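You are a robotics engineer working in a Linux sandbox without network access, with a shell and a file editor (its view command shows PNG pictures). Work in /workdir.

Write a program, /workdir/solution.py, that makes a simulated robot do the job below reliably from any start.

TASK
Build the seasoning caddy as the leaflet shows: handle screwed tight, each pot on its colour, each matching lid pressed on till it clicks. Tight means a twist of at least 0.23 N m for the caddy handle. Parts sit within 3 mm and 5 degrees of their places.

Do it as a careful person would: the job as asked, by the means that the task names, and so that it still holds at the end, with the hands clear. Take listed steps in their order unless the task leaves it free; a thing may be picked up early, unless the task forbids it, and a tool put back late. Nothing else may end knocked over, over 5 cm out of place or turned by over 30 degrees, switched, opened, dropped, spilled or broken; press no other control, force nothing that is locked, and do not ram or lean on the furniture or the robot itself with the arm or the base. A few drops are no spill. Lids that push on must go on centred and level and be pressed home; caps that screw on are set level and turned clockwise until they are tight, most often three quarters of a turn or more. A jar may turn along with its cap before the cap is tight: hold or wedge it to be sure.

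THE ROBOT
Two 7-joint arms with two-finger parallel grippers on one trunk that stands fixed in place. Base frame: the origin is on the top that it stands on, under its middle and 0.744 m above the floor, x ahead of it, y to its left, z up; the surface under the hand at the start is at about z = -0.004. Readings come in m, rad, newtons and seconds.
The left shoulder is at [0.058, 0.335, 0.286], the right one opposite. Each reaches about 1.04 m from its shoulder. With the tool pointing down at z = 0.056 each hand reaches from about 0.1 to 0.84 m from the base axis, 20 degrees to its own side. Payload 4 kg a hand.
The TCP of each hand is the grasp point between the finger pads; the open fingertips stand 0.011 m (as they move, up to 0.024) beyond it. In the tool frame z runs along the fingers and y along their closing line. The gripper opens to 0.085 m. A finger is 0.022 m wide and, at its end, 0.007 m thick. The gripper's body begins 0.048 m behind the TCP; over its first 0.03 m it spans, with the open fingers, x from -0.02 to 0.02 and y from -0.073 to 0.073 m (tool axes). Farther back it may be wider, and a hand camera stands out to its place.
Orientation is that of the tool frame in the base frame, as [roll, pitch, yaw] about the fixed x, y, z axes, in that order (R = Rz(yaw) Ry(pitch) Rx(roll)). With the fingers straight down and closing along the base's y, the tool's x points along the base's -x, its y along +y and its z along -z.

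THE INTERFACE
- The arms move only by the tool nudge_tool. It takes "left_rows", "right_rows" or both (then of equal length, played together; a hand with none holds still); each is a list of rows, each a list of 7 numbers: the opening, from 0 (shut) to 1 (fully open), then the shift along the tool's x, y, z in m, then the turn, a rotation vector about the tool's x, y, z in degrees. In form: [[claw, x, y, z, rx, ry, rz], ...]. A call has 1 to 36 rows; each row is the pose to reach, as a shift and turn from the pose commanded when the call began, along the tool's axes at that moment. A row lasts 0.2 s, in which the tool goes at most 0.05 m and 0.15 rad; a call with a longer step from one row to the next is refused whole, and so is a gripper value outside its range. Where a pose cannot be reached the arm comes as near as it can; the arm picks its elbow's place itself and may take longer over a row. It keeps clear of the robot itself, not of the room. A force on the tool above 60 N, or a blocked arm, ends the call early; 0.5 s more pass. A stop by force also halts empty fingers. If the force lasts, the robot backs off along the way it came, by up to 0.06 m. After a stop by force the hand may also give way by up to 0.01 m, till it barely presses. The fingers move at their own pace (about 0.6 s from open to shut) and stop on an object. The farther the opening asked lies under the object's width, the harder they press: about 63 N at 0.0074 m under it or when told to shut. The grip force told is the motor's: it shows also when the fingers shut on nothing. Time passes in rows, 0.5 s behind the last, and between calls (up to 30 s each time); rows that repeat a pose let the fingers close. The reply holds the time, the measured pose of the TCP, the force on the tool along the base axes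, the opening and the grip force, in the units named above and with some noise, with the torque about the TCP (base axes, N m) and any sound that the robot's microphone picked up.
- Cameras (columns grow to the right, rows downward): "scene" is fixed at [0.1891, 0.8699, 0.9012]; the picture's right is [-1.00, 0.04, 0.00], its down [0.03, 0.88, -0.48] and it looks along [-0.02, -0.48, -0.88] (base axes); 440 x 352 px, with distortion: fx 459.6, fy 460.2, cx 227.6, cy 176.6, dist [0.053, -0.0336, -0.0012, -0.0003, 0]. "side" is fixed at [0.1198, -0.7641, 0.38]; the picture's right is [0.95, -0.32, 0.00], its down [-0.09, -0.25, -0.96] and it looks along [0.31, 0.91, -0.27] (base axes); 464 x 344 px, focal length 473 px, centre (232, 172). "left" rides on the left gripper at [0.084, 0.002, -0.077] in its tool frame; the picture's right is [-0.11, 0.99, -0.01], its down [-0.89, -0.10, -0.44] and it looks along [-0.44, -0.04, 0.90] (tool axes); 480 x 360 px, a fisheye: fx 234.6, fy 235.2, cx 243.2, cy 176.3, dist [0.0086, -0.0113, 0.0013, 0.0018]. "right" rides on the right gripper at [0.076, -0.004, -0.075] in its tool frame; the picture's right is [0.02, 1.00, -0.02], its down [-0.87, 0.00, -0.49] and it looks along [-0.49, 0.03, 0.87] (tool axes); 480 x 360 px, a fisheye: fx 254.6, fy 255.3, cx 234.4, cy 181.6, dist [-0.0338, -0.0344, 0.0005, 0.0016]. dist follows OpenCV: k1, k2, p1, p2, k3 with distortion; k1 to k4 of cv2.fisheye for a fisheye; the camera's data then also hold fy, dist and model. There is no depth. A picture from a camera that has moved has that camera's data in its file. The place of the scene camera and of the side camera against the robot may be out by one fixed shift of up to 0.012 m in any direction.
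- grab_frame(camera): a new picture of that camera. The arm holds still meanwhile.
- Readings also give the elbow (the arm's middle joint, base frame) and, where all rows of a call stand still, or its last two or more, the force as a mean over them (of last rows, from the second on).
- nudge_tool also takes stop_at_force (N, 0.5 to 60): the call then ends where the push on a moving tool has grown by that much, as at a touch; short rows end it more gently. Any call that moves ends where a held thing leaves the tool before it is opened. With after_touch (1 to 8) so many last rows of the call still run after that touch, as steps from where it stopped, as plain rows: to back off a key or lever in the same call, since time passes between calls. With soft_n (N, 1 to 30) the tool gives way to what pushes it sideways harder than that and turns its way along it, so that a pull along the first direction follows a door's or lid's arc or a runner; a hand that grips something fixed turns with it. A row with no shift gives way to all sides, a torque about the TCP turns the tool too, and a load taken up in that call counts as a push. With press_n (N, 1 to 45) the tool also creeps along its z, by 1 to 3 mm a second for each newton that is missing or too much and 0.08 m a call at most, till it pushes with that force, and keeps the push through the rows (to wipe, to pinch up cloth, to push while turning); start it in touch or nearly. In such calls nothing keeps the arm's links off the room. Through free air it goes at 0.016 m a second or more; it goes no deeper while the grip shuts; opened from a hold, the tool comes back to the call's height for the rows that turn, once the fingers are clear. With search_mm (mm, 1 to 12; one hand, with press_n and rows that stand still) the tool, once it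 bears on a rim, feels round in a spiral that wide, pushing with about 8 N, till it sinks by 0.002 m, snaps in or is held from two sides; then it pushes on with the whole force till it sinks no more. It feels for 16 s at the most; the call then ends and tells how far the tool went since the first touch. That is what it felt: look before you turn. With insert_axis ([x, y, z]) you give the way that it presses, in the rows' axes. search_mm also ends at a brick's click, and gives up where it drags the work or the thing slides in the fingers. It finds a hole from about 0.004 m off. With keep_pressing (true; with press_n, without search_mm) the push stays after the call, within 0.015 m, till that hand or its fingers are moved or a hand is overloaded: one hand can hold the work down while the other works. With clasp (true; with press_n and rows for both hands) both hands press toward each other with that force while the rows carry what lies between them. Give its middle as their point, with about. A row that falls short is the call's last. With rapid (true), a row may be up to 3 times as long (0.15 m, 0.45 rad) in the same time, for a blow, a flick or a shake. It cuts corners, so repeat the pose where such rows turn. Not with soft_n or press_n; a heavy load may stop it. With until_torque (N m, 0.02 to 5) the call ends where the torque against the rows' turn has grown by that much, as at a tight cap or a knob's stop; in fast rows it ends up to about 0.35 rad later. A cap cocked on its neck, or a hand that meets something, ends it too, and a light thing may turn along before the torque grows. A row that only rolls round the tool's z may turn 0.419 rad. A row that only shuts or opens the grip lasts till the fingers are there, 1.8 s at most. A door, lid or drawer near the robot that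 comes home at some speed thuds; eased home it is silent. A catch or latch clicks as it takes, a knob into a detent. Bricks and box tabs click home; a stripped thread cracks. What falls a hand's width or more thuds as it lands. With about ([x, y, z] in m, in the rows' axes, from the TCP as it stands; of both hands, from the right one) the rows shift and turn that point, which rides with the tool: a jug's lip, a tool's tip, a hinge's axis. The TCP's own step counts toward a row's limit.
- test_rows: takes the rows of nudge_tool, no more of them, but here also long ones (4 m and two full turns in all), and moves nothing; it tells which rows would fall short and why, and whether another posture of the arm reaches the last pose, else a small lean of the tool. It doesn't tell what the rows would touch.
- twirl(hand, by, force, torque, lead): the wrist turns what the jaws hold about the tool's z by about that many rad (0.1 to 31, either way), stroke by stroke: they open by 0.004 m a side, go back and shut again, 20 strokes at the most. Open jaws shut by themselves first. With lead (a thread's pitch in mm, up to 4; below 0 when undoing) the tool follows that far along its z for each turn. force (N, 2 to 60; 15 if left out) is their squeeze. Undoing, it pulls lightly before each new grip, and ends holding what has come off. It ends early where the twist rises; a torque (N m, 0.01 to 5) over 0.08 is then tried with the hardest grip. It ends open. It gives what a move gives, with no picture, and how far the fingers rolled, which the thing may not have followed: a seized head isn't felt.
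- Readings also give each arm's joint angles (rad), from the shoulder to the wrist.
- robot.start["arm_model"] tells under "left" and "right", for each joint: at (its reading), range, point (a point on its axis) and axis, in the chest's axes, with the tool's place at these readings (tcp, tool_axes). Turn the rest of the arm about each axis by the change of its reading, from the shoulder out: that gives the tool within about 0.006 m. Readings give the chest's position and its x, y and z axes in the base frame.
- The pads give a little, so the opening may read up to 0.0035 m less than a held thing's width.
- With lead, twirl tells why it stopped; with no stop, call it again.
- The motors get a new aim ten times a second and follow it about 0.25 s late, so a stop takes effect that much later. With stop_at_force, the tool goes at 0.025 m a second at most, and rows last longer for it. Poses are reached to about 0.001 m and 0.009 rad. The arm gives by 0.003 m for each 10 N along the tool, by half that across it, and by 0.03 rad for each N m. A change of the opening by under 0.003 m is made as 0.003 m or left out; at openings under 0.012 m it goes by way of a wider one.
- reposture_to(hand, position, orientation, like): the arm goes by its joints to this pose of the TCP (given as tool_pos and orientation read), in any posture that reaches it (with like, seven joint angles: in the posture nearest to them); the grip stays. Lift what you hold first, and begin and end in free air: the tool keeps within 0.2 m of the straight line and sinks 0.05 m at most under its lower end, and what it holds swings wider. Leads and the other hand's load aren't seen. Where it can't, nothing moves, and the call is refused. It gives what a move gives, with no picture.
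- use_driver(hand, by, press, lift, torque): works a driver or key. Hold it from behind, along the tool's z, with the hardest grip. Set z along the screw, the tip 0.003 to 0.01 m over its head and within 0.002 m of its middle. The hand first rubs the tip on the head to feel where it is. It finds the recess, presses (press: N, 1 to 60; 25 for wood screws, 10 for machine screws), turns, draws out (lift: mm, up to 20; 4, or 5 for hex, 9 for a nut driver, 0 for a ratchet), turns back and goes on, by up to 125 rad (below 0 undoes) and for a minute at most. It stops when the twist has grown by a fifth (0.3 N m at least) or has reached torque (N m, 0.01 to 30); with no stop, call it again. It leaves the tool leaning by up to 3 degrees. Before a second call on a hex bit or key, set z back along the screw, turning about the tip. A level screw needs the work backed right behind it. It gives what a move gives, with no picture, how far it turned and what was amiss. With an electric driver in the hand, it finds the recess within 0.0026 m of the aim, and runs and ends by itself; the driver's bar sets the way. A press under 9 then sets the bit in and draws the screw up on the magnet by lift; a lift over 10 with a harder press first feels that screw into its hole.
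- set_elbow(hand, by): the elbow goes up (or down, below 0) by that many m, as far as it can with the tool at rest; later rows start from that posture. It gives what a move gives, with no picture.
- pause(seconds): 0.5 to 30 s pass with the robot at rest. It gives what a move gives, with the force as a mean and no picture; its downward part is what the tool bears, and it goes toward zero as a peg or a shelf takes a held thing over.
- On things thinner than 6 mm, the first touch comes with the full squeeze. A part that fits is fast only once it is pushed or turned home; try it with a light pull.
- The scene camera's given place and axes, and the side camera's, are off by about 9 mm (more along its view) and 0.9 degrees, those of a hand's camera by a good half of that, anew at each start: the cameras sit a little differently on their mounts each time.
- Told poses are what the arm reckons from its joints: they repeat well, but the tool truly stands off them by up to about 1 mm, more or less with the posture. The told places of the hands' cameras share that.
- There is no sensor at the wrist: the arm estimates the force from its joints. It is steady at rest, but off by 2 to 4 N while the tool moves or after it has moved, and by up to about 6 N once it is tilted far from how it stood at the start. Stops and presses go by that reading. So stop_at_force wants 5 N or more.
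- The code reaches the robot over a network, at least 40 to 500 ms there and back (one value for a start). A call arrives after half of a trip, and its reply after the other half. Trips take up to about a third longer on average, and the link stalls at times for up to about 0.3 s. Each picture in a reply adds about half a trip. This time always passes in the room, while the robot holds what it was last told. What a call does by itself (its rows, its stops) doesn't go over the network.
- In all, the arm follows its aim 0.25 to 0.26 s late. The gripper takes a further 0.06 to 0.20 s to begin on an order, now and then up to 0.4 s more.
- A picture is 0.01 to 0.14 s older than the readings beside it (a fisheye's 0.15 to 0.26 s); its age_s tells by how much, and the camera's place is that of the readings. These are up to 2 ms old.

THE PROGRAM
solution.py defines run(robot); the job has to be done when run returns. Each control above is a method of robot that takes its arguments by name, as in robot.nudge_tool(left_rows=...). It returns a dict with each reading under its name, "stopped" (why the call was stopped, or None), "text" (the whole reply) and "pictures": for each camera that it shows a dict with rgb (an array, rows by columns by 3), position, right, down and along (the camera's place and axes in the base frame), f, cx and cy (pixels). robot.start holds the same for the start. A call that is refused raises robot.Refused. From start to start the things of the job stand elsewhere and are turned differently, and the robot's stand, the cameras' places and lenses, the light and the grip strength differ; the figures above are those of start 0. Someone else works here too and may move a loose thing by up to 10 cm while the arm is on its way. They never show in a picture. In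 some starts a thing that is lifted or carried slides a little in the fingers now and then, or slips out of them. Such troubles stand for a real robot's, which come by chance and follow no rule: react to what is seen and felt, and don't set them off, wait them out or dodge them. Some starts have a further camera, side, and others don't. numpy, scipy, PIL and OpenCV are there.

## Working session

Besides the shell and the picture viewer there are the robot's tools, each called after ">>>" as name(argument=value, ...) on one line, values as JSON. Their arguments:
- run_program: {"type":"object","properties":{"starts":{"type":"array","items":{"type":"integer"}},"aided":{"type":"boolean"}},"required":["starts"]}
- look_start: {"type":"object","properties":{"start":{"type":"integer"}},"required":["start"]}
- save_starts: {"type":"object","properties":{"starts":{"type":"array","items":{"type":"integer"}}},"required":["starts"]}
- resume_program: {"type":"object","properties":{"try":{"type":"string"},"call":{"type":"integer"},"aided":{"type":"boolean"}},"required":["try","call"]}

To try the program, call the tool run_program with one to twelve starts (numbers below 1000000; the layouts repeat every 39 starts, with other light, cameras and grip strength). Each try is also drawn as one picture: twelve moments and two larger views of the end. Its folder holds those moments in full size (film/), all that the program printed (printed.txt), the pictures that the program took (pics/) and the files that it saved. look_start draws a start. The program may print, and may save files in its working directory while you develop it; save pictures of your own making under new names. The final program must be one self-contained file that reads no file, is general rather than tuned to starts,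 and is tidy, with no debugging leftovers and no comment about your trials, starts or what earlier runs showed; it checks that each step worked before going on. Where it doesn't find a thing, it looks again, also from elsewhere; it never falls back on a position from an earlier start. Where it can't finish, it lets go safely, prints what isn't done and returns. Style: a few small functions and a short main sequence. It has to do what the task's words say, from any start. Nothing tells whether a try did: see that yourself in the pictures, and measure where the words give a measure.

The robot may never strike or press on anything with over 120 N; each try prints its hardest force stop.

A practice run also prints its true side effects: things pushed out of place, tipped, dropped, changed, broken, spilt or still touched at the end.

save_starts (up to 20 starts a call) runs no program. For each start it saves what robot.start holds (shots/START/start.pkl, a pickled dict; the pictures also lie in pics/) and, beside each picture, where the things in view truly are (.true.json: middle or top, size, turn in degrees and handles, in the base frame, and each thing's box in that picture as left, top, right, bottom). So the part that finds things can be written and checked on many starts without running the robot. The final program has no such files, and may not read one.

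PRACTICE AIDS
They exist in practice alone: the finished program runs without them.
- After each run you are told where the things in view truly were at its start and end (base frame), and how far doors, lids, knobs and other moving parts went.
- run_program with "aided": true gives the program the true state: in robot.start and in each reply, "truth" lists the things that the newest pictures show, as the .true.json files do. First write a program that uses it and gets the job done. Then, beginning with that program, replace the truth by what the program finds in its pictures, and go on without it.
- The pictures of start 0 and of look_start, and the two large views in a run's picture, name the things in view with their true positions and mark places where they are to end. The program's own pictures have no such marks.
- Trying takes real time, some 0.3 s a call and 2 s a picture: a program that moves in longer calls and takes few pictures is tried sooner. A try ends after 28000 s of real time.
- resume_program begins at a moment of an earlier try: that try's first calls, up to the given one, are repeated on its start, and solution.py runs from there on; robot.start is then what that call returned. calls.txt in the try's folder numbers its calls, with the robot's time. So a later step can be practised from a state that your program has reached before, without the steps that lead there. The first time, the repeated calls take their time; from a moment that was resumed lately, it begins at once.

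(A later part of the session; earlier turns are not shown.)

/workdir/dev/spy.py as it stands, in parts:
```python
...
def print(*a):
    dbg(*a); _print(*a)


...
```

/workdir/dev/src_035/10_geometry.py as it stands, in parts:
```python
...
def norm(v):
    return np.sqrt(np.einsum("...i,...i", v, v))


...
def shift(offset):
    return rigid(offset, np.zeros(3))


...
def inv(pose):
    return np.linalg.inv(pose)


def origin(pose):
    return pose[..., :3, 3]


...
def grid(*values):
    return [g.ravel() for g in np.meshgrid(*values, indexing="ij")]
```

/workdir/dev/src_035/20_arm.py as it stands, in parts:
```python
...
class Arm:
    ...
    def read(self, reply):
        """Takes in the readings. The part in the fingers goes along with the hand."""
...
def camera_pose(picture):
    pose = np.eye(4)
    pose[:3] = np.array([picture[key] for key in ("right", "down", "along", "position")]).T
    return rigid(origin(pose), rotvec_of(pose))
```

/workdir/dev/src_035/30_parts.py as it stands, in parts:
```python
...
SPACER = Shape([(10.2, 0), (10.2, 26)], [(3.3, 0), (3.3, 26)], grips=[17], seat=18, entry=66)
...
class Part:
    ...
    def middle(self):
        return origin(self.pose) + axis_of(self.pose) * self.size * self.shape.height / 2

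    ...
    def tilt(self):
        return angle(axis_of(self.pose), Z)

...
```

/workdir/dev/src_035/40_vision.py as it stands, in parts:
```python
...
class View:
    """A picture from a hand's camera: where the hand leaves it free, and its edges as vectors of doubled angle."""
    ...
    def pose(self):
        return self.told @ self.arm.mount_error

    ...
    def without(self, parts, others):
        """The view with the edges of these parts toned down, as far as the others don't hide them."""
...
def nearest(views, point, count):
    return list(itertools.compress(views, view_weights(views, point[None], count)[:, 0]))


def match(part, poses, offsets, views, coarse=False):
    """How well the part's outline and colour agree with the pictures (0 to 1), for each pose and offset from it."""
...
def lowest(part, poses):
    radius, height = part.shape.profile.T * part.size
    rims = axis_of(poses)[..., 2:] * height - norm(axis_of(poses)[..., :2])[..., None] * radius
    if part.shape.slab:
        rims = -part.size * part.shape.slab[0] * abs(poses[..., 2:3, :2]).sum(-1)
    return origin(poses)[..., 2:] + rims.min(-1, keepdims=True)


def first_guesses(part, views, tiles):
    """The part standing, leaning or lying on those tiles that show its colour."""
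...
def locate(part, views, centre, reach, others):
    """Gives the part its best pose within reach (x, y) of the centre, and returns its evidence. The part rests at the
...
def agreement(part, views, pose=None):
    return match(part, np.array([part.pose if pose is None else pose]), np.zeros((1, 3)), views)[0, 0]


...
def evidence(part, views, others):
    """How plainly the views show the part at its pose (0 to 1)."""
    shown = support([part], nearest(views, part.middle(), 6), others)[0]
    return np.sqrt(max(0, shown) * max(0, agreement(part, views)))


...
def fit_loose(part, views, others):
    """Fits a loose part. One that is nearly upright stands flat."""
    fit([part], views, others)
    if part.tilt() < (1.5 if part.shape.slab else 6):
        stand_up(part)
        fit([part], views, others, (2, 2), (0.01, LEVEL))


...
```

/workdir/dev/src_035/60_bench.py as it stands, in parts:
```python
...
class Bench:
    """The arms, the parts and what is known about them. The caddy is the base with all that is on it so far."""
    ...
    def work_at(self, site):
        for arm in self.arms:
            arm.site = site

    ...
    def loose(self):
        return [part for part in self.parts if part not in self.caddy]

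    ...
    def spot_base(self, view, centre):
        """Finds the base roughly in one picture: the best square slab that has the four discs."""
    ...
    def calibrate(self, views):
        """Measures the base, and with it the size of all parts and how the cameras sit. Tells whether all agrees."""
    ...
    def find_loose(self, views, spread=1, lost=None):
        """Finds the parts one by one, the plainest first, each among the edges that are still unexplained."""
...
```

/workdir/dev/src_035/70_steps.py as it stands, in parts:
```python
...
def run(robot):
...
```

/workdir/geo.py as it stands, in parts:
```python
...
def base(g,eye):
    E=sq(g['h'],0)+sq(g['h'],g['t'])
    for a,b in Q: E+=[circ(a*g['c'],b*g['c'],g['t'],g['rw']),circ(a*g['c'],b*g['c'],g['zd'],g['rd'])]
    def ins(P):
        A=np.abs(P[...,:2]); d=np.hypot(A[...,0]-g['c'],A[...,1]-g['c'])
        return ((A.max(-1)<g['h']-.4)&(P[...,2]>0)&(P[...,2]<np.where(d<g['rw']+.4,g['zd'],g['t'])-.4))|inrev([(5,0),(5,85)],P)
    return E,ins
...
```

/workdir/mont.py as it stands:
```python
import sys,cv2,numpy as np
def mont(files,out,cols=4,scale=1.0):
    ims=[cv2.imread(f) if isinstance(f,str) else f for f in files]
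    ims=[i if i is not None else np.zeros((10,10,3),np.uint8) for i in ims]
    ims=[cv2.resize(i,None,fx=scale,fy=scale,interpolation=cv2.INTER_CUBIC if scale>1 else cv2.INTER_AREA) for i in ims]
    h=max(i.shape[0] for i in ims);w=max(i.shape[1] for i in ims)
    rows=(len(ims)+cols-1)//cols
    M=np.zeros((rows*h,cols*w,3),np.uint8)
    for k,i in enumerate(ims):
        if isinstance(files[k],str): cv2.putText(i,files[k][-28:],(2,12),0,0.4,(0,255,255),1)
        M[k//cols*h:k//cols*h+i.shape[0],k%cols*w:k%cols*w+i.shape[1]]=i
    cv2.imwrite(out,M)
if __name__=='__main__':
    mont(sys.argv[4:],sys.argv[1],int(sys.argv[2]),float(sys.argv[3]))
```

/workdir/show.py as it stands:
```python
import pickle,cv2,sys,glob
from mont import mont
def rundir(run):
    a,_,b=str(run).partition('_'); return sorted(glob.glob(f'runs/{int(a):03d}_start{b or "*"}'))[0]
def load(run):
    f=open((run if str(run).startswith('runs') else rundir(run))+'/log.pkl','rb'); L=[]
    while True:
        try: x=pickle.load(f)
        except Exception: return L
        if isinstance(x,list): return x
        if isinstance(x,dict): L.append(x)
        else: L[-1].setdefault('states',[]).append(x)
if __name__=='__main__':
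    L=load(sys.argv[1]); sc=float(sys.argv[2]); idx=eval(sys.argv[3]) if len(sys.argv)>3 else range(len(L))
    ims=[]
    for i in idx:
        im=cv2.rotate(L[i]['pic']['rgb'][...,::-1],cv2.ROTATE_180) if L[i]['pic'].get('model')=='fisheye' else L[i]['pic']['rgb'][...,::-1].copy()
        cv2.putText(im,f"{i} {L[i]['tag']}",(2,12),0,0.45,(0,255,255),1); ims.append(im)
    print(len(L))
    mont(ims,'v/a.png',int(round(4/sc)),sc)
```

```bash
cd /workdir && cat dev/sheet.py; ls runs/035_start177/pics | head -80 | tr '\n' ' '; ls runs/035_start177/pics | wc -l; sed -n 1,190p src/60_bench.py
```

```text
import sys,glob,cv2,numpy as np,os
run,lo,hi,scale=sys.argv[1],int(sys.argv[2]),int(sys.argv[3]),float(sys.argv[4])
fs=sorted([(int(os.path.basename(f).split('_')[0]),f) for f in glob.glob(f'/workdir/runs/{run}/pics/*.png')])
ims=[]
for n,f in fs:
    if lo<=n<=hi:
        im=cv2.resize(cv2.imread(f),None,fx=scale,fy=scale,interpolation=cv2.INTER_AREA if scale<1 else cv2.INTER_CUBIC)
        im=np.uint8(255*(im/255.)**0.7)
        cv2.putText(im,os.path.basename(f)[:-4],(3,14),0,0.5,(0,255,255),1); ims.append(im)
c=int(sys.argv[5]) if len(sys.argv)>5 else 4
while len(ims)%c: ims.append(0*ims[0])
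cv2.imwrite('/workdir/v/a.png',np.vstack([np.hstack(ims[i:i+c]) for i in range(0,len(ims),c)]))
000_left.json 000_left.png 000_right.json 000_right.png 000_scene.json 000_scene.png 000_side.json 000_side.png 013_right.json 013_right.png 027_left.json 027_left.png 033_left.json 033_left.png 041_left.json 041_left.png 047_left.json 047_left.png 052_left.json 052_left.png 056_left.json 056_left.png 060_left.json 060_left.png 064_left.json 064_left.png 069_left.json 069_left.png 073_left.json 073_left.png 078_left.json 078_left.png 083_left.json 083_left.png 094_right.json 094_right.png 1000_left.json 1000_left.png 1005_left.json 1005_left.png 1014_left.json 1014_left.png 1018_left.json 1018_left.png 101_right.json 101_right.png 1029_left.json 1029_left.png 1037_left.json 1037_left.png 1051_right.json 1051_right.png 1056_right.json 1056_right.png 1061_right.json 1061_right.png 1069_right.json 1069_right.png 1073_right.json 1073_right.png 1083_right.json 1083_right.png 1088_right.json 1088_right.png 108_right.json 108_right.png 1097_left.json 1097_left.png 1102_left.json 1102_left.png 1109_left.json 1109_left.png 1114_left.json 1114_left.png 1120_left.json 1120_left.png 1131_left.json 1131_left.png 1135_left.json 1135_left.png 420


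# ---------------------------------------------------------------- what is where

def viewpoint(arm, target, lean, yaw, distance, earlier):
    """The pose in reach that points at the target, near the wished lean and yaw and off the earlier views."""
    tilt, bearing, extra = grid(np.arange(0, 51, 5), np.arange(0, 360, 20), np.arange(-180, 180, 20))
    back = (turn(Z, bearing) @ turn(Y, tilt))[:, :3, 2]
    poses = shift(target) @ swing(Z, back) @ turn(Z, yaw + extra) @ DOWN @ shift([0.36 * distance - 0.05, 0, -distance])
    poses = shift((0.2 - origin(poses)[:, 2:]).clip(0) * Z) @ poses
    wrist = arm.wrist(poses) + arm.shoulder
    fine = arm.reaches(poses) & (wrist[:, 0] < 0.56) & (wrist[:, 0] > 0.14)
    fine &= norm((origin(poses) - arm.shoulder)[:, :2]) > 0.18
    if not fine.any():
        raise Blocked(f"the {arm.name} hand cannot look there")
    cost = angle(back, lean + Z) + 0.2 * abs(extra) + 1000 * (~fine + behind(placed(poses, HAND_CORNERS) - arm.site))
    for view in earlier:
        cost += 3 * (30 - angle(origin(poses @ arm.mount) - target, origin(view.pose) - target)).clip(0)
    return poses[cost.argmin()]


class Bench:
    """The arms, the parts and what is known about them. The caddy is the base with all that is on it so far."""

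    def __init__(self, robot):
        self.arms = [Arm(robot, "left"), Arm(robot, "right")]
        self.parts = [Part("base", BASE), Part("spacer", SPACER), Part("plate", PLATE), Part("handle", HANDLE)]
        self.parts += [Part(f"{colour} {name}", shape, colour) for name, shape in (("pot", POT), ("lid", LID))
                       for colour in COLOURS]
        self.base, self.plate, self.caddy = self.parts[0], self.parts[2], self.parts[:1]
        self.wells, self.failures = None, []

    def seat(self, part):
        return self.base.pose @ shift(part.size * (self.wells.get(part.colour, 0) + part.shape.seat * Z))

    def work_at(self, site):
        for arm in self.arms:
            arm.site = site

    def arm_near(self, point):
        return self.arms[int(point[1] < 0)]

    def loose(self):
        return [part for part in self.parts if part not in self.caddy]

    @contextlib.contextmanager
    def trying(self, arm, tool):
        """Notes a tool pose that fails, so that the next plan differs."""
        self.failures.append((arm, tool))
        yield
        self.failures.pop()

    def go(self, arm, pose):
        """Sends an arm to the pose, after swinging the other one out of its way."""
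        other = self.arms[arm is self.arms[0]]
        nearest_y = max(other.side * origin(pose @ shift(-back * Z))[1] for back in (0, arm.hand))
        out, stands = nearest_y + 0.28 - abs(other.shoulder[1]), origin(other.pose) - other.shoulder
        if other.side * stands[1] < min(out, 0.2) or norm(stands[:2]) > 0.22 or stands[2] < 0.03:
            bearing = other.side * np.degrees(np.arcsin(np.clip((out + 0.1) / 0.21, -0.3, 1)))
            tucked = shift([0.21, 0, 0.04]) @ turn(Z, -90 * other.side) @ DOWN
            other.travel(shift(other.shoulder) @ turn(Z, bearing) @ tucked)
        arm.travel(pose)

    def look(self, arm, target, lean, yaw, distance, earlier=()):
        self.go(arm, viewpoint(arm, target, lean, yaw, distance, earlier))
        arm.opening = FULL_OPENING
        return arm.look()

    def inspect(self, arm, target, yaw, earlier=()):
        """The earlier views and two close ones from new sides, with the hand turned by about this yaw."""
        views, target = list(earlier), target * (X + Y) + (origin(self.base.pose) + 0.02) * Z
        for side in (-0.4, 0.4):
            views.append(self.look(arm, target, side * compass(yaw + 90), yaw, 0.19, views))
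        return views

    def survey(self, spread=1):
        """Pictures from both hands: of the base from all round, and of the table on either side of it."""
        views, spin, centre = [], RANDOM.uniform(-20, 20), origin(self.base.pose)
        shots = [((0, 0), (0, 0), 0, 0.2), ((0, 0), (-0.45, 0), 120, 0.24),
                 ((0, 0), (0.2, -0.2), 240, 0.24), ((0, 0), (0.3, 0.4), 300, 0.24)]
        for spot, yaws in (((-0.11, 0.14), (270, 180)), ((0.11, 0.14), (90, 0)),
                           ((0.11, 0.32), (180, 90)), ((-0.11, 0.32), (270, 0))):
            shots += [(spot, (0, 0), yaw, 0.26) for yaw in yaws]
        for arm, (spot, lean, yaw, distance) in itertools.product(self.arms, shots):
            spot, lean = np.array([spot, lean]) @ [X, arm.side * Y]
            with contextlib.suppress(Blocked):
                views.append(self.look(arm, centre + spread * spot, lean, arm.side * yaw + spin, distance))
        if not views:
            raise Blocked("the hands cannot look around")
        return views

    def spot_base(self, view, centre):
        """Finds the base roughly in one picture: the best square slab that has the four discs."""
        found = []
        for size in (0.95 * MM, MM, 1.05 * MM):
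            slabs = []
            for _ in range(2):
                slab = Part("slab", BASE, size=size)
                score = locate(slab, [view.without(slabs, ())], centre, (0.16, 0.28), slabs)
                slabs.append(slab)
                if read_discs(slab, [view]):
                    found.append((score, size, slab.pose))
                    break
        if found:
            _, self.base.size, self.base.pose = max(found)
            fit([self.base], [view], doubt=(0.005, LEVEL), calibrate=True)
            stand_up(self.base)
        return bool(found)

    def calibrate(self, views):
        """Measures the base, and with it the size of all parts and how the cameras sit. Tells whether all agrees."""
        close, most = nearest(views, self.base.middle(), 10), nearest(views, self.base.middle(), 20)
        fit([self.base], most, (), (12, 12, 8, 6, 4, 3, 2, 2), (0.02, LEVEL), calibrate=True)
        for part in self.parts:
            part.size = self.base.size
        self.wells = read_discs(self.base, close)
        return self.wells and np.sort([support([self.base], [view], ())[0] for view in close])[1] > 0.25

    def seek(self, part, views, centre, reach, others):
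        """Looks for the part around the centre and, once it has been carried, on the caddy. Returns its evidence."""
        foot = origin(self.base.pose)
        found = [(locate(part, views, centre * (X + Y) + foot * Z, reach, others), part.pose)]
        if part.carried and (abs(centre - foot)[:2] - reach < 0.08).all():
            found += [(locate(part, views, foot + part.size * level * Z, (0.08, 0.08), others), part.pose)
                      for level in range(19, 84, 16)]
            part.pose = self.seat(part)
            found += [(evidence(part, views, others), part.pose)]
        if part is self.plate:  # the base has nearly the same outline
            found = [(score * (norm(origin(pose) - foot) > 0.035), pose) for score, pose in found]
        score, part.pose = max(found, key=lambda pair: pair[0])
        return score

    def find_loose(self, views, spread=1, lost=None):
        """Finds the parts one by one, the plainest first, each among the edges that are still unexplained."""
        known, unexplained = list(self.caddy), [view.without(self.caddy, self.caddy) for view in views]
        order = [PLATE, LID, POT, HANDLE, SPACER]
        for part in sorted(self.loose(), key=lambda part: (part is lost, order.index(part.shape))):
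            self.seek(part, unexplained, origin(self.base.pose), (0.28 * spread, 0.52 * spread), known)
            part.views = nearest(views, part.middle(), 6)
            refine(part, part.views, known)
            note(part, "survey", evidence(part, unexplained, known))  # DEV
            known.append(part)
            unexplained = [view.without([part], known) for view in unexplained]

    def find_all(self):
        between = np.mean([origin(arm.pose)[1] for arm in self.arms])
        for x, y in ((0.32, -0.05), (0.3, -0.15), (0.34, 0.1), (0.26, 0), (0.32, -0.3), (0.32, 0.25)):
            centre = np.array([x, between + y, 0.012])
            self.work_at(centre)
            if self.spot_base(self.look(self.arm_near(centre), centre, 0 * Z, 0, 0.33), centre):
                self.work_at(origin(self.base.pose))
                views = self.survey()
                if self.calibrate(views):
                    note(self.base, "calibrated", str(self.base.size)[:8])  # DEV
                    return self.find_loose(views)
                for arm in self.arms:
                    arm.mount_error = np.eye(4)
        raise Trouble("the base is nowhere to be seen")

    def look_around(self, part, spread):
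        """Finds the caddy and all loose parts anew. The last views of this part show where it is not."""
        views = self.survey(spread)
        self.track_caddy(nearest(views, self.base.middle(), 4))
        self.find_loose(views + part.views[-2:], spread, part)

    def refind(self, part, views):
        """Tells whether the last two views show the part where it was taken to be. If not, seeks it in all views."""
        others = [other for other in self.parts if other is not part]
        unexplained = [view.without(others, others) for view in views]
        part.views = part.views[-6:] + views[-2:]
        refine(part, part.views, others)
        pose, score = part.pose, evidence(part, unexplained[-2:], others)
        note(part, "refind", score)  # DEV
        if score > 0.55 or self.seek(part, unexplained, part.middle(), (0.125, 0.125), others) < score + 0.12:
            part.pose = pose
            return score > (0.18 if norm(origin(pose - self.seat(part))) < 0.01 else 0.3)
        part.views = list(views)
        refine(part, views, others)
        note(part, "SOUGHT", evidence(part, unexplained, others))  # DEV
        return False

    def plate_twist(self, views):
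        """Measures by how many degrees the plate is turned against the base."""
        for slab in (self.plate, self.base):
            snap([slab], views, self.parts, about(origin(slab.pose), turn(Z, np.arange(-45, 45))))
            fit([slab], views, self.parts, doubt=((0.001, 0.001, 0.0002), LEVEL))
            note(slab, "twist")  # DEV
        return wrap(heading(self.plate.pose[:3, 0]) - heading(self.base.pose[:3, 0]), 90)

    def track_caddy(self, views):
```

```bash
cd /workdir && python3 - <<'E'
import glob,json,os,numpy as np
fs=sorted([(int(os.path.basename(f).split('_')[0]),f) for f in glob.glob('runs/035_start177/pics/*.json')])
for n,f in fs:
    if 140<n<560:
        d=json.load(open(f)); 
        if n<150: print(d.keys())
        p=np.array(d['position']);a=np.array(d['along']); q=p-a*(p[2]-0.01)/a[2]
        print(n,os.path.basename(f).split('_')[1][0],round(p[2],2),q[:2].round(2),end=' | ')
E
cat dev/off.py | head -60
```

```text
dict_keys(['position', 'right', 'down', 'along', 'f', 'cx', 'cy', 'fy', 'dist', 'model', 'age_s'])
143 r 0.34 [ 0.2  -0.47] | dict_keys(['position', 'right', 'down', 'along', 'f', 'cx', 'cy', 'fy', 'dist', 'model', 'age_s'])
146 r 0.34 [ 0.22 -0.48] | 153 l 0.27 [0.2  0.03] | 160 l 0.27 [0.2  0.04] | 173 r 0.25 [0.22 0.04] | 178 r 0.3 [0.22 0.04] | 184 r 0.26 [0.22 0.06] | 189 r 0.27 [0.23 0.05] | 197 r 0.23 [0.21 0.09] | 204 r 0.26 [0.2  0.06] | 220 l 0.28 [ 0.32 -0.14] | 226 l 0.34 [ 0.3  -0.16] | 232 l 0.33 [ 0.34 -0.17] | 238 l 0.27 [ 0.34 -0.15] | 242 l 0.34 [ 0.23 -0.02] | 245 l 0.34 [ 0.2  -0.03] | 248 l 0.34 [ 0.41 -0.01] | 252 l 0.34 [0.44 0.  ] | 256 l 0.34 [0.42 0.15] | 259 l 0.34 [0.41 0.17] | 264 l 0.34 [0.23 0.15] | 268 l 0.34 [0.22 0.18] | 277 r 0.28 [ 0.32 -0.15] | 282 r 0.31 [ 0.32 -0.16] | 289 r 0.31 [ 0.32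 -0.15] | 294 r 0.26 [ 0.32 -0.15] | 299 r 0.33 [ 0.21 -0.29] | 302 r 0.34 [ 0.21 -0.3 ] | 305 r 0.34 [ 0.43 -0.3 ] | 309 r 0.34 [ 0.44 -0.3 ] | 313 r 0.34 [ 0.42 -0.48] | 316 r 0.34 [ 0.43 -0.48] | 320 r 0.34 [ 0.21 -0.47] | 323 r 0.34 [ 0.22 -0.48] | 330 l 0.27 [0.2  0.03] | 337 l 0.27 [0.2  0.04] | 343 l 0.28 [0.23 0.08] | 348 l 0.29 [0.22 0.07] | 358 r 0.23 [0.21 0.11] | 367 r 0.25 [0.21 0.04] | 372 r 0.27 [0.2  0.06] | 377 r 0.26 [0.2  0.07] | 392 l 0.28 [ 0.32 -0.14] | 397 l 0.34 [ 0.3  -0.16] | 404 l 0.33 [ 0.34 -0.17] | 409 l 0.27 [ 0.34 -0.15] | 413 l 0.34 [0.18 0.03] | 416 l 0.34 [0.17 0.02] | 420 l 0.34 [0.45 0.04] | 423 l 0.34 [0.48 0.06] | 428 l 0.34 [0.47 0.27] | 431 l 0.34 [0.45 0.29] | 436 l 0.34 [0.19 0.29] | 442 l 0.32 [0.16 0.31] | 452 r 0.28 [ 0.32 -0.16] | 457 r 0.32 [ 0.32 -0.16] | 463 r 0.3 [ 0.32 -0.15] | 468 r 0.25 [ 0.32 -0.15] | 473 r 0.31 [ 0.16 -0.35] | 479 r 0.31 [ 0.16 -0.36] | 483 r 0.34 [ 0.48 -0.36] | 487 r 0.34 [ 0.48 -0.35] | 491 r 0.34 [ 0.47 -0.61] | 494 r 0.34 [ 0.48 -0.61] | 499 r 0.34 [ 0.16 -0.6 ] | 502 r 0.34 [ 0.17 -0.6 ] | 509 l 0.28 [ 0.21 -0.1 ] | 514 l 0.29 [ 0.21 -0.11] | 520 l 0.16 [ 0.18 -0.12] | 528 l 0.34 [ 0.37 -0.14] | 532 l 0.21 [ 0.32 -0.14] | 545 l 0.28 [ 0.33 -0.14] | 551 l 0.27 [ 0.33 -0.14] | 559 r 0.27 [ 0.42 -0.45] | import sys,glob,pickle,time,types
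sys.path.insert(0,'/workdir')
import os
os.environ['OPENBLAS_NUM_THREADS']='1'
from show import load,rundir
from mont import mont
for f in sorted(glob.glob('/workdir/src/*.py')): exec(compile(open(f).read(),f,'exec'))
cv2.setNumThreads(1)
def note(*a): pass
def dbg(*a): pass
np.set_printoptions(precision=2,suppress=True,linewidth=200)
def fake_arms(s=0):
    r=types.SimpleNamespace(start=pickle.load(open(f'/workdir/shots/{s%39}/start.pkl','rb')))
    A={n:Arm(r,n) for n in('left','right')}
    return A
def mkview(A,l):
    a=A[l['hand']]; a.width=l['w']; a.pose=rigid(np.array(l['p']),Rotation.from_euler('xyz',l['o']).as_rotvec()); return View(a,l['pic'])
def truths(L):
    T={}
    for l in L:
        for t in l['truth'] or []: T[t['name']]=t
    return T
def draw(v,parts,k=2,mask=False,crop=None):
    im=v.picture['rgb'][...,::-1].copy()
    if mask: im[...,0][v.free==0]=120
    im=cv2.resize(im,None,fx=k,fy=k,interpolation=cv2.INTER_CUBIC)
    for p in parts:
        if p.pose is None: continue
        P=edge_offsets(p,v,parts,2)[0]
        for u in v.pixels(P)-BORDER: cv2.circle(im,tuple(((u+.5)*k*8-4).astype(int).tolist()),6,(255,255,0),-1,cv2.LINE_AA,3)
    if crop is not None:
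        u=v.pixels(crop[0][None])[0]-BORDER; im=cv2.getRectSubPix(im,(crop[1]*k,crop[1]*k),(float(u[0]*k),float(u[1]*k)))
    return cv2.rotate(im,cv2.ROTATE_180)
def read_pal(base,VS):
    ring=circle(12,WELL_FLOOR*Z)[0]
    spots=np.array([w+ring for w in WELLS]+[circle(13,18*Z)[0][:len(ring)]])
    out={}
    for arm in {v.arm for v in VS}:
        use=nearest([v for v in VS if v.arm is arm],base.middle(),5)
        tints=np.median([v.tones.reshape(-1,3)[v.index(v.inside(v.pixels(placed(base.frame(),spots)))),1:] for v in use],(0,2))
        order=max(itertools.permutations(range(4)),key=lambda o:np.sum(tints[list(o)]*[[-1,0],[1,0],[0,-1],[0,0]]))
        arm.palette=dict(zip(COLOURS+('wood',),map(tuple,tints[list(order)+[4]])))
    return order
def all_parts(size):
    P=[Part('four hole plate',PLATE),Part('caddy handle',HANDLE)]+[Part(c+' pot lid',LID,c) for c in COLOURS]+[Part(c+' seasoning pot',POT,c) for c in COLOURS]+[Part('wooden spacer',SPACER)]
    for p in P: p.size=size
    return P
def scene(d):
    L=pickle.load(open(d+'/log.pkl','rb')); A=fake_arms(); VS=[mkview(A,l) for l in L]; T=truths(L)
    base=Part('caddy base',BASE); base.pose,base.size,me=pickle.load(open('cal.pkl','rb'))[d]
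    for n in A: A[n].mount_error=me[n]
    read_pal(base,VS); return A,VS,T,base
def true_name(part):
    return {"base": "caddy base", "spacer": "wooden spacer", "plate": "four hole plate", "handle": "caddy handle"}.get(
        part.name, part.name.replace(" pot", " seasoning pot").replace(" lid", " pot lid"))
def new_bench():
    b=Bench(types.SimpleNamespace(start=pickle.load(open(f'/workdir/shots/0/start.pkl','rb')))); b.A={a.name:a for a in b.arms}; b.P={p.name:p for p in b.parts}; return b
def restore(b,st):
    for p in b.parts: p.pose,p.size=st['poses'][p.name],st['size']
    b.wells=st['wells']; b.caddy=[b.P[n] for n in st['caddy']]
```

```bash
cd /workdir && python3 - <<'E'
import cv2,glob,numpy as np
ims=[]
for n in (52,56,153,178,245,509):
    f=glob.glob(f'runs/035_start177/pics/{n:03d}_*.png')[0]
    im=np.uint8(255*(cv2.imread(f)/255.)**0.7); cv2.putText(im,str(n),(3,14),0,0.5,(0,255,255),1); ims.append(im)
cv2.imwrite('v/a.png',np.vstack([np.hstack(ims[:3]),np.hstack(ims[3:])]))
E
cat src/40_vision.py
```

```text
# ---------------------------------------------------------------- pictures

BORDER, FULL_EDGE = 60, 64
OPPONENTS = np.float32([[0.3, 1, 0], [0.5, -1, -1], [0.2, 0, 1]])
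LEVEL = (1e-4, 1e-4, 0.2)
RANDOM = np.random.default_rng(0)


def blur(image, pixels):
    return cv2.GaussianBlur(image, (0, 0), pixels)


class View:
    """A picture from a hand's camera: where the hand leaves it free, and its edges as vectors of doubled angle."""

    def __init__(self, arm, picture):
        self.arm, self.picture, self.told, self.maps = arm, picture, camera_pose(picture), {}
        self.free = cv2.erode(np.uint8(blur(self.rgb(), 2).max(2) > 6), np.ones((15, 15)))
        for box in box_points(gripper_boxes(arm.width)[:8], 3):
            cv2.fillConvexPoly(self.free, cv2.convexHull(np.int32(self.pixels(placed(arm.pose, box)))), 0)
        across, down = (cv2.Sobel(self.tones(), -1, *order, scale=1 / 8) for order in ((1, 0), (0, 1)))
        doubled = np.dstack([(down ** 2 - across ** 2).sum(2), -2 * (across * down).sum(2)])
        doubled *= (self.free / (norm(doubled) + blur(norm(doubled), 2) + 3e-4))[..., None]
        self.edges = [np.int8(np.rint(gain * FULL_EDGE * blur(doubled, width)))
                      for width, gain in ((0.6, 1.7), (1.5, 2.2))]

    def rgb(self):
        return blur(np.float32(np.pad(self.picture["rgb"], [(BORDER, BORDER)] * 2 + [(0, 0)])), 0.8)

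    def tones(self):
        return cv2.transform(cv2.log(self.rgb() + 16), OPPONENTS.T)

    @property
    def pose(self):
        return self.told @ self.arm.mount_error

    def pixels(self, points):
        x, y, z = np.moveaxis(placed(inv(self.pose), points), -1, 0)
        radius, lens = np.hypot(x, y) + 1e-9, self.picture
        theta = np.arctan2(radius, z)
        factor = theta * np.polyval([*lens["dist"][::-1], 1], theta ** 2) / radius
        return np.stack([lens["cx"] + lens["f"] * factor * x, lens["cy"] + lens["fy"] * factor * y], -1) + BORDER

    def index(self, pixels):
        whole = np.int64(np.rint(pixels))
        return whole[..., 1] * self.free.shape[1] + whole[..., 0]

    def inside(self, pixels):
        return np.clip(pixels, BORDER / 2, np.array(self.free.shape[::-1]) - BORDER / 2)

    def shows(self, points):
        return self.free.take(self.index(self.inside(self.pixels(points)))) > 0

    def likeness(self, colour):
        """For each pixel, by how many percent it is of this colour. Wood is also darker than most of the picture."""
        tint = self.arm.palette[colour]
        if tint not in self.maps:
            tones, spread = self.tones(), 0.17 + 0.4 * float(norm(np.subtract(tint, self.arm.palette["white"])))
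            share = np.exp(-(norm(tones[..., 1:] - np.float32(tint)) / spread) ** 2) * self.free
            if colour == "wood":
                share *= np.clip((np.median(tones[self.free > 0, 0]) - tones[..., 0]) / 0.3, 0, 1) ** 2
            self.maps[tint] = np.uint8(np.rint(100 * share))
        return self.maps[tint]

    def along(self, index, ways, coarse=False):
        """How strongly edges run these ways at these pixels, summed over the last axis."""
        doubled = (np.complex64(unit(ways) @ [1, 1j]) ** 2).view(np.float32) / FULL_EDGE
        edges = self.edges[coarse].view(np.int16).take(index, mode="clip").view(np.int8)
        return np.einsum("...i,...i", np.float32(edges), doubled)

    def without(self, parts, others):
        """The view with the edges of these parts toned down, as far as the others don't hide them."""
        view, taken = copy.copy(self), np.zeros_like(self.free)
        for part in parts:
            taken.flat[self.index(self.pixels(visible_outline(part, self, others)[0]))] = 1
        kept = 1 - 0.75 * cv2.dilate(taken, np.ones((5, 5)))
        view.edges = [np.int8(edges * kept[..., None]) for edges in self.edges]
        return view


def view_weights(views, points, count):
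    """For each point, the weights of the so many nearest views that show it."""
    weights = np.array([view.shows(points[:, None] + 0.015 * np.sign(WELLS)).mean(1) ** 2
                        / norm(points - origin(view.pose)) ** 2 for view in views])
    return weights * (weights >= np.sort(weights, 0)[-count:][0])


def nearest(views, point, count):
    return list(itertools.compress(views, view_weights(views, point[None], count)[:, 0]))


def match(part, poses, offsets, views, coarse=False):
    """How well the part's outline and colour agree with the pictures (0 to 1), for each pose and offset from it."""
    middles = origin(poses) + axis_of(poses) * part.size * part.shape.height / 2
    total, seen = np.zeros((2, len(poses), len(offsets)))
    for view, weight in zip(views, view_weights(views, middles, 4 if coarse else 6)):
        some = weight > 0
        if not some.any():
            continue
        eye = np.einsum("ni,nij->nj", origin(view.pose) - middles[some], poses[some, :3, :3]) * (not part.shape.slab)
        sketch = part.shape.sketches[np.int32(angle(eye, Z) / 6), :, ::1 + coarse]
        frames = part.frame(poses[some] @ turn(Z, heading(eye)))
        edge, onward, surface = view.pixels(placed(frames, sketch.swapaxes(0, 1)))
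        moves = view.index(view.pixels(middles[some, None] + offsets) - view.pixels(middles[some, None]))[..., None]
        index = lambda pixels: view.index(view.inside(pixels))[:, None] + moves
        outline = view.along(index(edge), (onward - edge)[:, None], coarse) / edge.shape[1]
        colour = view.likeness(part.colour).take(index(surface[:, ::3]), mode="clip").mean(2) / 100
        total[some] += weight[some, None] * outline * (0.2 + 0.8 * np.sqrt(colour))
        seen[some] += weight[some, None] * view.free.take(index(edge[:, ::1 + coarse]), mode="clip").mean(2)
    return total / np.maximum(seen, 7) * np.where(poses[:, 2, 2:3] < (-0.4 if part.colour == "wood" else 0.6), 0.8, 1)


def lowest(part, poses):
    radius, height = part.shape.profile.T * part.size
    rims = axis_of(poses)[..., 2:] * height - norm(axis_of(poses)[..., :2])[..., None] * radius
    if part.shape.slab:
        rims = -part.size * part.shape.slab[0] * abs(poses[..., 2:3, :2]).sum(-1)
    return origin(poses)[..., 2:] + rims.min(-1, keepdims=True)


def first_guesses(part, views, tiles):
    """The part standing, leaning or lying on those tiles that show its colour."""
    spots = tiles[:, None] + np.array(grid([-0.012, 0, 0.012], [-0.012, 0, 0.012], [0.005, 0.025])).T
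    weights = view_weights(views, tiles, 6)
    colour = [view.likeness(part.colour).take(view.index(view.inside(view.pixels(spots)))).max(1) for view in views]
    colour = np.sum(weights * colour, 0) / (weights.sum(0) + 1e-9)
    tiles = tiles[colour >= min(20, colour.max())]
    tilts = [(0, 1), (14, 6), (28, 10), (88, 24), (130, 10), (180, 1)] + [(60, 14)] * part.carried
    if part.shape.slab:
        tilts = [(0, 1)] + [(10, 6), (22, 10), (34, 16)] * part.carried
    turns = np.vstack([turn(compass(np.arange(count) * 360 / count), tilt) @ turn(Z, yaw)
                       for tilt, count in tilts for yaw in np.arange(0, 90, 7.5 if part.shape.slab else 90)])
    turns = turns @ shift(-part.size * part.shape.height / 2 * Z)
    return (shift(tiles[:, None] - lowest(part, turns) * Z) @ turns).reshape(-1, 4, 4)


def locate(part, views, centre, reach, others):
    """Gives the part its best pose within reach (x, y) of the centre, and returns its evidence. The part rests at the
    centre's height, or by up to a board's thickness under it."""
    tiles = centre + np.array(grid(*(0.04 * np.arange(-(half // 0.04), half // 0.04 + 1) for half in reach), [0])).T
    taken = [spatial.ConvexHull(other.skin()[:, :2]).equations
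             for other in others if lowest(other, other.pose) > centre[2] - 0.015]
    middle = shift(part.size * part.shape.height / 2 * Z)

    def settle(poses, offsets, coarse):
        scores = match(part, poses, offsets, views, coarse)
        scores *= abs(lowest(part, poses) + offsets[:, 2] - centre[2] + 0.006) < 0.009
        poses = shift(offsets[scores.argmax(1)]) @ poses
        vacant = np.all([((poses @ middle)[:, [0, 1, 3], 3] @ sides.T).max(1) > 0 for sides in taken], 0)
        return poses, scores.max(1) * np.where(vacant, 1, 0.6)

    def best(poses, *how):
        return map(np.concatenate, zip(*(settle(some, *how) for some in np.array_split(poses, len(poses) // 200 + 1))))

    across = np.arange(-0.0175, 0.02, 0.005)
    poses, scores = best(first_guesses(part, views, tiles), np.array(grid(across, across, [-0.001, -0.01])).T, True)
    poses = poses[np.argsort(-scores)[:600]]
    near = norm(origin(poses @ middle)[:, None] - origin(poses @ middle)) < 0.02
    poses = poses[np.tril(near, -1).sum(1) < 4]
    wobble = np.array([0.02, 0.02, 0.06] if part.shape.slab else [0.15] * 3)
    for spread, count in ((1, 60), (0.7, 30), (0.5, 12), (0.3, 6)):
        steps = RANDOM.normal(0, spread * wobble, (len(poses[:count]), 12, 3)) * (np.arange(12) > 0)[:, None]
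        poses = (poses[:count, None] @ middle @ rigid(0 * Z, steps) @ inv(middle)).reshape(-1, 4, 4)
        poses, scores = best(poses, np.array(grid(*[range(-2, 3)] * 3)).T * [0.0015, 0.0015, 0.0025] * spread, False)
        winners = np.arange(0, len(poses), 12) + scores.reshape(-1, 12).argmax(1)
        poses = poses[winners[np.argsort(-scores[winners])]]
    part.pose = poses[0]
    fit([part], nearest(views, part.middle(), 6), others, (2, 2, 2))
    return evidence(part, views, others)


def agreement(part, views, pose=None):
    return match(part, np.array([part.pose if pose is None else pose]), np.zeros((1, 3)), views)[0, 0]


def in_sight(part, points, view, others):
    """Which of the part's points are in the picture and not behind another part."""
    shown = view.shows(points)
    for other in others:
        if other is not part and other.pose is not None:
            shown &= ~other.hides(points, origin(view.pose))
    return shown


def visible_outline(part, view, others):
    points, ways = part.shape.outline(placed(inv(part.frame()), origin(view.pose))[0])
    points, ways = placed(part.frame(), points), rotated(part.pose, ways)
    shown = in_sight(part, points, view, others)
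    return points[shown], ways[shown]


def support(group, views, others, moves=np.eye(4)[None]):
    """For each move of a rigid group of parts, how much of its outline then lies on edges (0 to 1)."""
    total, seen = np.full(len(moves), 2.0), np.full(len(moves), 4.0)
    for view in views:
        points, ways = joined(visible_outline(part, view, others) for part in group)
        points, ways = points[::len(points) // 150 + 1], ways[::len(points) // 150 + 1]
        for some in np.array_split(np.arange(len(moves)), len(moves) // 500 + 1):
            edge, onward = (view.pixels(placed(moves[some], spots)) for spots in (points, points + MM * ways))
            index = view.index(view.inside(edge))
            total[some] += view.along(index, onward - edge)
            seen[some] += view.free.take(index).sum(1)
    return total / np.maximum(seen, np.median(seen))


def evidence(part, views, others):
    """How plainly the views show the part at its pose (0 to 1)."""
    shown = support([part], nearest(views, part.middle(), 6), others)[0]
    return np.sqrt(max(0, shown) * max(0, agreement(part, views)))


def edge_offsets(part, view, others, reach):
    """Points of the part's outline, their pixels per metre across it, and how many pixels off the edges lie."""
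    points, ways = visible_outline(part, view, others)
    pixels = view.pixels(points)
    slopes = (view.pixels(points[:, None] + 1e-5 * np.eye(3)) - pixels[:, None]) / 1e-5
    across = unit(np.einsum("ni,nij->nj", ways, slopes))[:, ::-1] * [1, -1]
    steps = np.arange(-reach - 1, reach + 1.01, 0.25)
    if not len(points):
        return points, points, np.zeros(0), np.zeros(0)
    samples = np.float32(pixels[:, None] + across[:, None] * steps[:, None])
    strips = cv2.remap(view.rgb(), samples, None, cv2.INTER_CUBIC) + 16
    strips = strips / strips.mean(1, keepdims=True) @ OPPONENTS
    contrast = ndimage.gaussian_filter1d(norm(strips[:, 6:] - strips[:, :-6]), 1.5, mode="nearest")
    before, at, after, steps = contrast[:, :-2], contrast[:, 1:-1], contrast[:, 2:], steps[4:-4]
    peaks = at * ((at > before) & (at >= after))
    pick = np.arange(len(points)), (peaks * np.exp(-(steps / reach) ** 2)).argmax(1)
    offsets = steps[pick[1]] + 0.125 * np.clip((before - after) / (before + after - 2 * at - 1e-9), -1, 1)[pick]
    return points, np.einsum("nij,nj->ni", slopes, across), offsets, np.clip(peaks[pick] / 0.15 - 0.15, 0, 1)


def fit(group, views, others=(), reaches=(4, 3, 2, 2), doubt=(0.01, 0.2), axes=DOWN, calibrate=False):
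    """Moves a rigid group of parts so that its outline lies on the pictures' edges. doubt: how far (m, rad) its pose
    may be out along and about the axes. With calibrate, also corrects the parts' size and how the cameras sit."""
    arms = list(dict.fromkeys(view.arm for view in views)) * calibrate
    doubts = np.r_[doubt[0] * np.ones(3), doubt[1] * np.ones(3), 0.1 if calibrate else 0.02,
                   ([0.005] * 3 + [0.01] * 3) * len(arms)]
    moved = np.zeros(len(doubts))
    for reach in reaches:
        pivot, rows = group[0].middle(), [np.zeros(len(doubts) + 2)]
        for view, part in itertools.product(views, group):
            points, slopes, offsets, weights = edge_offsets(part, view, others, reach)
            columns = [rotated(inv(axes), v) for v in (slopes, np.cross(points - pivot, slopes))]
            columns += [np.sum(slopes * (points - (origin(part.pose) if calibrate else part.middle())), 1)]
            for arm in arms:
                columns += [-rotated(inv(view.pose), v) * (arm is view.arm)
                            for v in (slopes, np.cross(points - origin(view.pose), slopes))]
            rows.append(np.column_stack(columns + [offsets, weights]))
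        rows = np.vstack(rows)
        system, offsets, step = rows[:, :-2] * doubts, rows[:, -2], 0 * moved
        for scale in (1, 0.5, 0.3, 0.3):
            weighted = system.T * 0.5 * rows[:, -1] / (1 + ((offsets - system @ step) / (scale * reach)) ** 2)
            step = np.linalg.solve(weighted @ system + np.eye(len(step)), weighted @ offsets - moved)
        moved, step = moved + step, step * doubts
        moved[6] *= calibrate
        for part in group:
            part.pose = about(pivot, rigid(*rotated(axes, step[:6].reshape(2, 3)))) @ part.pose
            part.size *= 1 + calibrate * step[6]
        for arm, change in zip(arms, step[7:].reshape(-1, 2, 3)):
            arm.mount_error = arm.mount_error @ rigid(*change)


def stand_up(part):
    part.pose = about(part.middle(), swing(axis_of(part.pose), Z)) @ part.pose


def fit_loose(part, views, others):
    """Fits a loose part. One that is nearly upright stands flat."""
    fit([part], views, others)
    if part.tilt() < (1.5 if part.shape.slab else 6):
        stand_up(part)
        fit([part], views, others, (2, 2), (0.01, LEVEL))


def openness(pot, height, view, others):
    """Above zero where this end looks like the pot's mouth: grey inside or, if it is white, darker than the rim."""
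    eye, points = origin(view.pose), compass(np.arange(0, 360, 15))[:, None] * np.arange(6, 25)[:, None]
    points = placed(pot.frame(), points + height * Z)
    tones = cv2.remap(view.tones(), np.float32(view.pixels(points)), None, cv2.INTER_LINEAR)
    inside = np.median(tones[:, :9], (0, 1))
    bright_rim = np.percentile(tones[:, -5:, 0].max(1), 30) - inside[0] - 0.08
    grey = 0.17 - min(norm(inside[1:] - view.arm.palette["white"]), 0.34)
    facing = unit(eye - points.mean((0, 1))) @ unit(points.mean((0, 1)) - pot.middle())
    shown = in_sight(pot, points[:, 6], view, others).mean()
    return max(facing - 0.15, 0) * shown ** 4 * (bright_rim if pot.colour == "white" else grey)


def find_top(part, views, others):
    """Settles which end is the top, for the parts whose outline does not tell."""
    wrong = part.shape is SPACER and part.tilt() > 135
    if part.shape is POT:
        wrong = sum(openness(part, POT.height, view, others) - openness(part, 0, view, others) for view in views) < 0
    if wrong:
        part.pose = about(part.middle(), turn(part.pose[:3, 0], 180)) @ part.pose


def refine(part, views, others):
    fit([part], views, others, (4, 3))
    find_top(part, views, others)
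    fit_loose(part, views, others)


def snap(group, views, others, moves, penalties=0):
    """Gives a rigid group of parts that one of the moves which puts it best on the pictures' edges."""
    move = moves[np.argmax(support(group, views, others, moves) - penalties)]
    for part in group:
        part.pose = move @ part.pose


def read_discs(base, views):
    """Gives each camera its palette from the discs in the base, and returns the wells by colour, if all are there."""
    ring = circle(12, WELL_FLOOR * Z)[0]
    spots = placed(base.frame(), np.array([well + ring for well in WELLS] + [ring + 4 * Z]))
    readings = {view: view.tones().reshape(-1, 3)[view.index(view.inside(view.pixels(spots))), 1:] for view in views}
    tints = np.median(list(readings.values()), (0, 2))
    contrasts = lambda green, red, yellow, white: [white[0] - green[0], red[0] - white[0], white[1] - yellow[1]]
    order = list(max(itertools.permutations(range(4)), key=lambda order: np.sum(tints[list(order)] * TINTS[:4])))
    if min(contrasts(*tints[order])) < 0.2:
        return None
    for arm in {view.arm for view in views}:
        own = np.median([readings[view] for view in views if view.arm is arm], (0, 2))
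        arm.palette = dict(zip(COLOURS + ("wood",), map(tuple, own[order + [4]])))
    return dict(zip(COLOURS, WELLS[order]))
```

View /workdir/v/a.png

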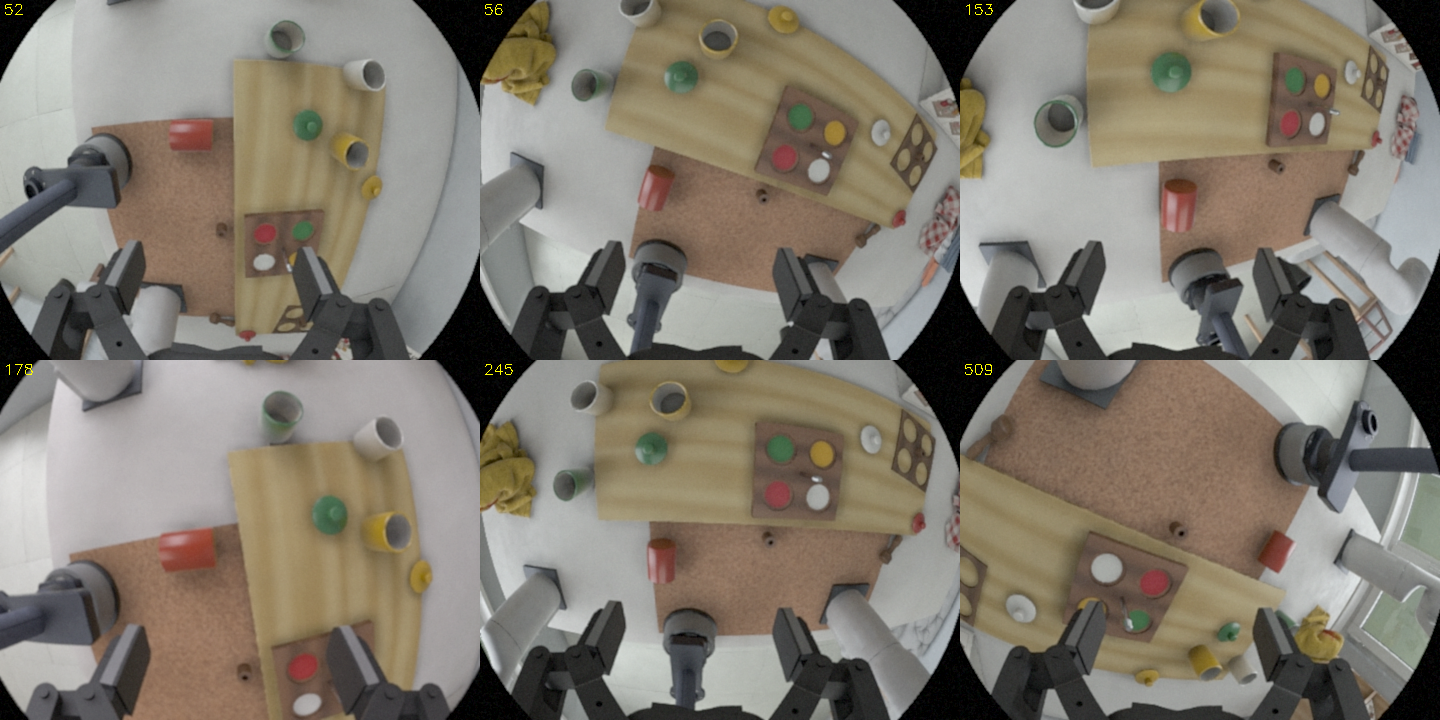

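>>> save_starts(starts=[177])

```text
shots/177: start.pkl, pics/000_scene.true.json, pics/000_right.true.json, pics/000_left.true.json, pics/000_side.true.json
```

```bash
cd /workdir && cat > dev/replay.py <<'E'
exec(open('/workdir/dev/off.py').read())
import json
def pics(run):
    out=[]
    for n,f in sorted([(int(os.path.basename(f).split('_')[0]),f) for f in glob.glob(f'/workdir/runs/{run}/pics/*.json')]):
        if n==0: continue
        d=json.load(open(f)); d['rgb']=cv2.imread(f[:-4]+'png')[...,::-1].copy()
        out.append((n,os.path.basename(f).split('_')[1][:-5],d))
    return out
def setup(run,count=25):
    s=int(run.split('start')[1])
    f=f'/workdir/shots/{s}/start.pkl'
    if not os.path.exists(f): f=f'/workdir/shots/{s%39}/start.pkl'
    b=Bench(types.SimpleNamespace(start=pickle.load(open(f,'rb')))); b.A={a.name:a for a in b.arms}; b.P={p.name:p for p in b.parts}
    def view(h,d):
        a=b.A[h]; a.width=0.085; a.pose=camera_pose(d)@inv(a.mount); return View(a,d)
    b.view=view
    P=pics(run); b.pics=P
    between=np.mean([origin(a.pose)[1] for a in b.arms])
    V=[view(h,d) for n,h,d in P[:count]]
    centre=np.array([0.32,between-0.05,0.012]); b.work_at(centre)
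    assert b.spot_base(V[0],centre); assert b.calibrate(V[1:])
    return b,V[1:]
E
cat > t40.py <<'E'
exec(open('/workdir/dev/replay.py').read())
b,V=setup('035_start177')
print(origin(b.base.pose)*1e3,b.base.size)
t=time.time(); b.find_loose(V); print(time.time()-t)
for p in b.loose(): print(p.name,p.middle()*1e3,round(p.tilt()),round(evidence(p,V,b.parts),2))
sp=b.P['spacer']; others=[p for p in b.parts if p is not sp]
U=[v.without(others,others) for v in V]
print('found',evidence(sp,U,others),agreement(sp,U),match(sp,sp.pose[None],np.zeros((1,3)),U,True))
print(locate(sp,U,np.array([0.206,-0.124,origin(b.base.pose)[2]]),(0.01,0.01),others),sp.middle()*1e3,sp.tilt(),agreement(sp,U),lowest(sp,sp.pose)*1e3)
sp.pose=shift([0.206,-0.124,0.003-sp.size*SPACER.height/2]); fit_loose(sp,nearest(V,sp.middle(),6),others)
print('true',evidence(sp,U,others),sp.middle()*1e3,sp.tilt(),agreement(sp,U),lowest(sp,sp.pose)*1e3,match(sp,sp.pose[None],np.zeros((1,3)),U,True))
E
python3 t40.py
```

```text
[ 319.23 -155.88    2.08] 0.0009443833840415401
22.02283477783203
spacer [ 216.53 -122.72    5.6 ] 91 0.37
plate [ 416.95 -433.25   13.61] 0 0.96
handle [ 203.47 -409.93    4.15] 84 0.55
green pot [291.72 191.87  22.49] 0 0.55
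red pot [163.82  49.37  13.82] 89 0.59
yellow pot [403.73  36.22  32.46] 0 0.65
white pot [419.5  156.01  32.72] 0 0.6
green lid [338.91  65.9   15.61] 0 0.76
red lid [ 269.63 -481.     15.24] 0 0.76
yellow lid [485.52 -39.78  16.  ] 0 0.77
white lid [ 403.26 -290.12   16.34] 0 0.89
found 0.3719179231145961 0.39934498902899895 [[0.43]]
0.4984296757441331 [ 205.95 -123.44    4.22] 0.6463331253522625 0.45927077595340643 [-8.17]
true 0.5180225693878258 [ 205.98 -123.47    4.24] 1.03624743261472e-05 0.4898634052196921 [-8.04] [[0.38]]
```

```bash
cd /workdir && cat > t41.py <<'E'
exec(open('/workdir/dev/replay.py').read())
b,V=setup('035_start177')
b.find_loose(V)
sp=b.P['spacer']; others=[p for p in b.parts if p is not sp]
true=np.array([0.206,-0.1235,0.004]); c=origin(b.base.pose)
middle=shift(sp.size*SPACER.height/2*Z)
for lo,hi in((20,150),(215,325),(390,505)):
    U=[b.view(h,d).without(others,others) for n,h,d in b.pics if lo<n<hi]
    tiles = c + np.array(grid(*(0.04 * np.arange(-(half // 0.04), half // 0.04 + 1) for half in (0.28,0.52)), [0])).T
    P=first_guesses(sp,U,tiles); across = np.arange(-0.0175, 0.02, 0.005)
    def settle(P,O,coarse):
        S=np.vstack([match(sp,p,O,U,coarse) for p in np.array_split(P,len(P)//200+1)])
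        S*=abs(lowest(sp, P) + O[:, 2] - c[2] + 0.006) < 0.009
        P=shift(O[S.argmax(1)])@P; S=S.max(1); o=np.argsort(-S); return P[o],S[o]
    t=time.time(); P,S=settle(P,np.array(grid(across,across,[-0.001,-0.01])).T,True); t1=time.time()
    good=lambda P:np.nonzero((norm(origin(P@middle)-true)<0.006)&(abs(P[:,2,2])>0.9))[0]
    g=good(P); print(len(P),'coarse top',S[[0,60,600,1500]],'true',g[:3],S[g[:3]],round(t1-t,1))
    P,S=settle(P[:1500],np.array(grid(*[range(-1, 2)] * 3)).T * [0.0017, 0.0017, 0.0025],False)
    g=good(P); print('  fine top',S[[0,10,60,600]],'true',g[:3],S[g[:3]],round(time.time()-t1,1))
E
python3 t41.py; ls *.py | tr '\n' ' '; ls runs/*/log.pkl | wc -l; du -sh runs; df -h . | tail -1
```

```text
10140 coarse top [0.45 0.27 0.17 0.13] true [14 15 27] [0.34 0.34 0.3 ] 1.1
  fine top [0.46 0.33 0.24 0.14] true [0 2 3] [0.46 0.4  0.38] 0.2
10400 coarse top [0.44 0.29 0.17 0.13] true [10 43 47] [0.35 0.31 0.3 ] 1.2
  fine top [0.49 0.34 0.25 0.14] true [0 1 2] [0.49 0.41 0.39] 0.2
10556 coarse top [0.42 0.27 0.17 0.13] true [ 6 16 17] [0.37 0.31 0.31] 1.2
  fine top [0.48 0.34 0.23 0.14] true [0 1 2] [0.48 0.4  0.39] 0.2
g1.py g2.py g3.py geo.py k1.py lib0.py mont.py show.py solution.py t1.py t10.py t11.py t12.py t13.py t14.py t15.py t16.py t17.py t18.py t19.py t2.py t20.py t21.py t22.py t23.py t24.py t25.py t26.py t27.py t28.py t29.py t3.py t30.py t31.py t32.py t4.py t40.py t41.py t5.py t6.py t7.py t8.py t9.py tr.py 111
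12G	runs
/dev/vda        252G   14G   68G  17% /
```

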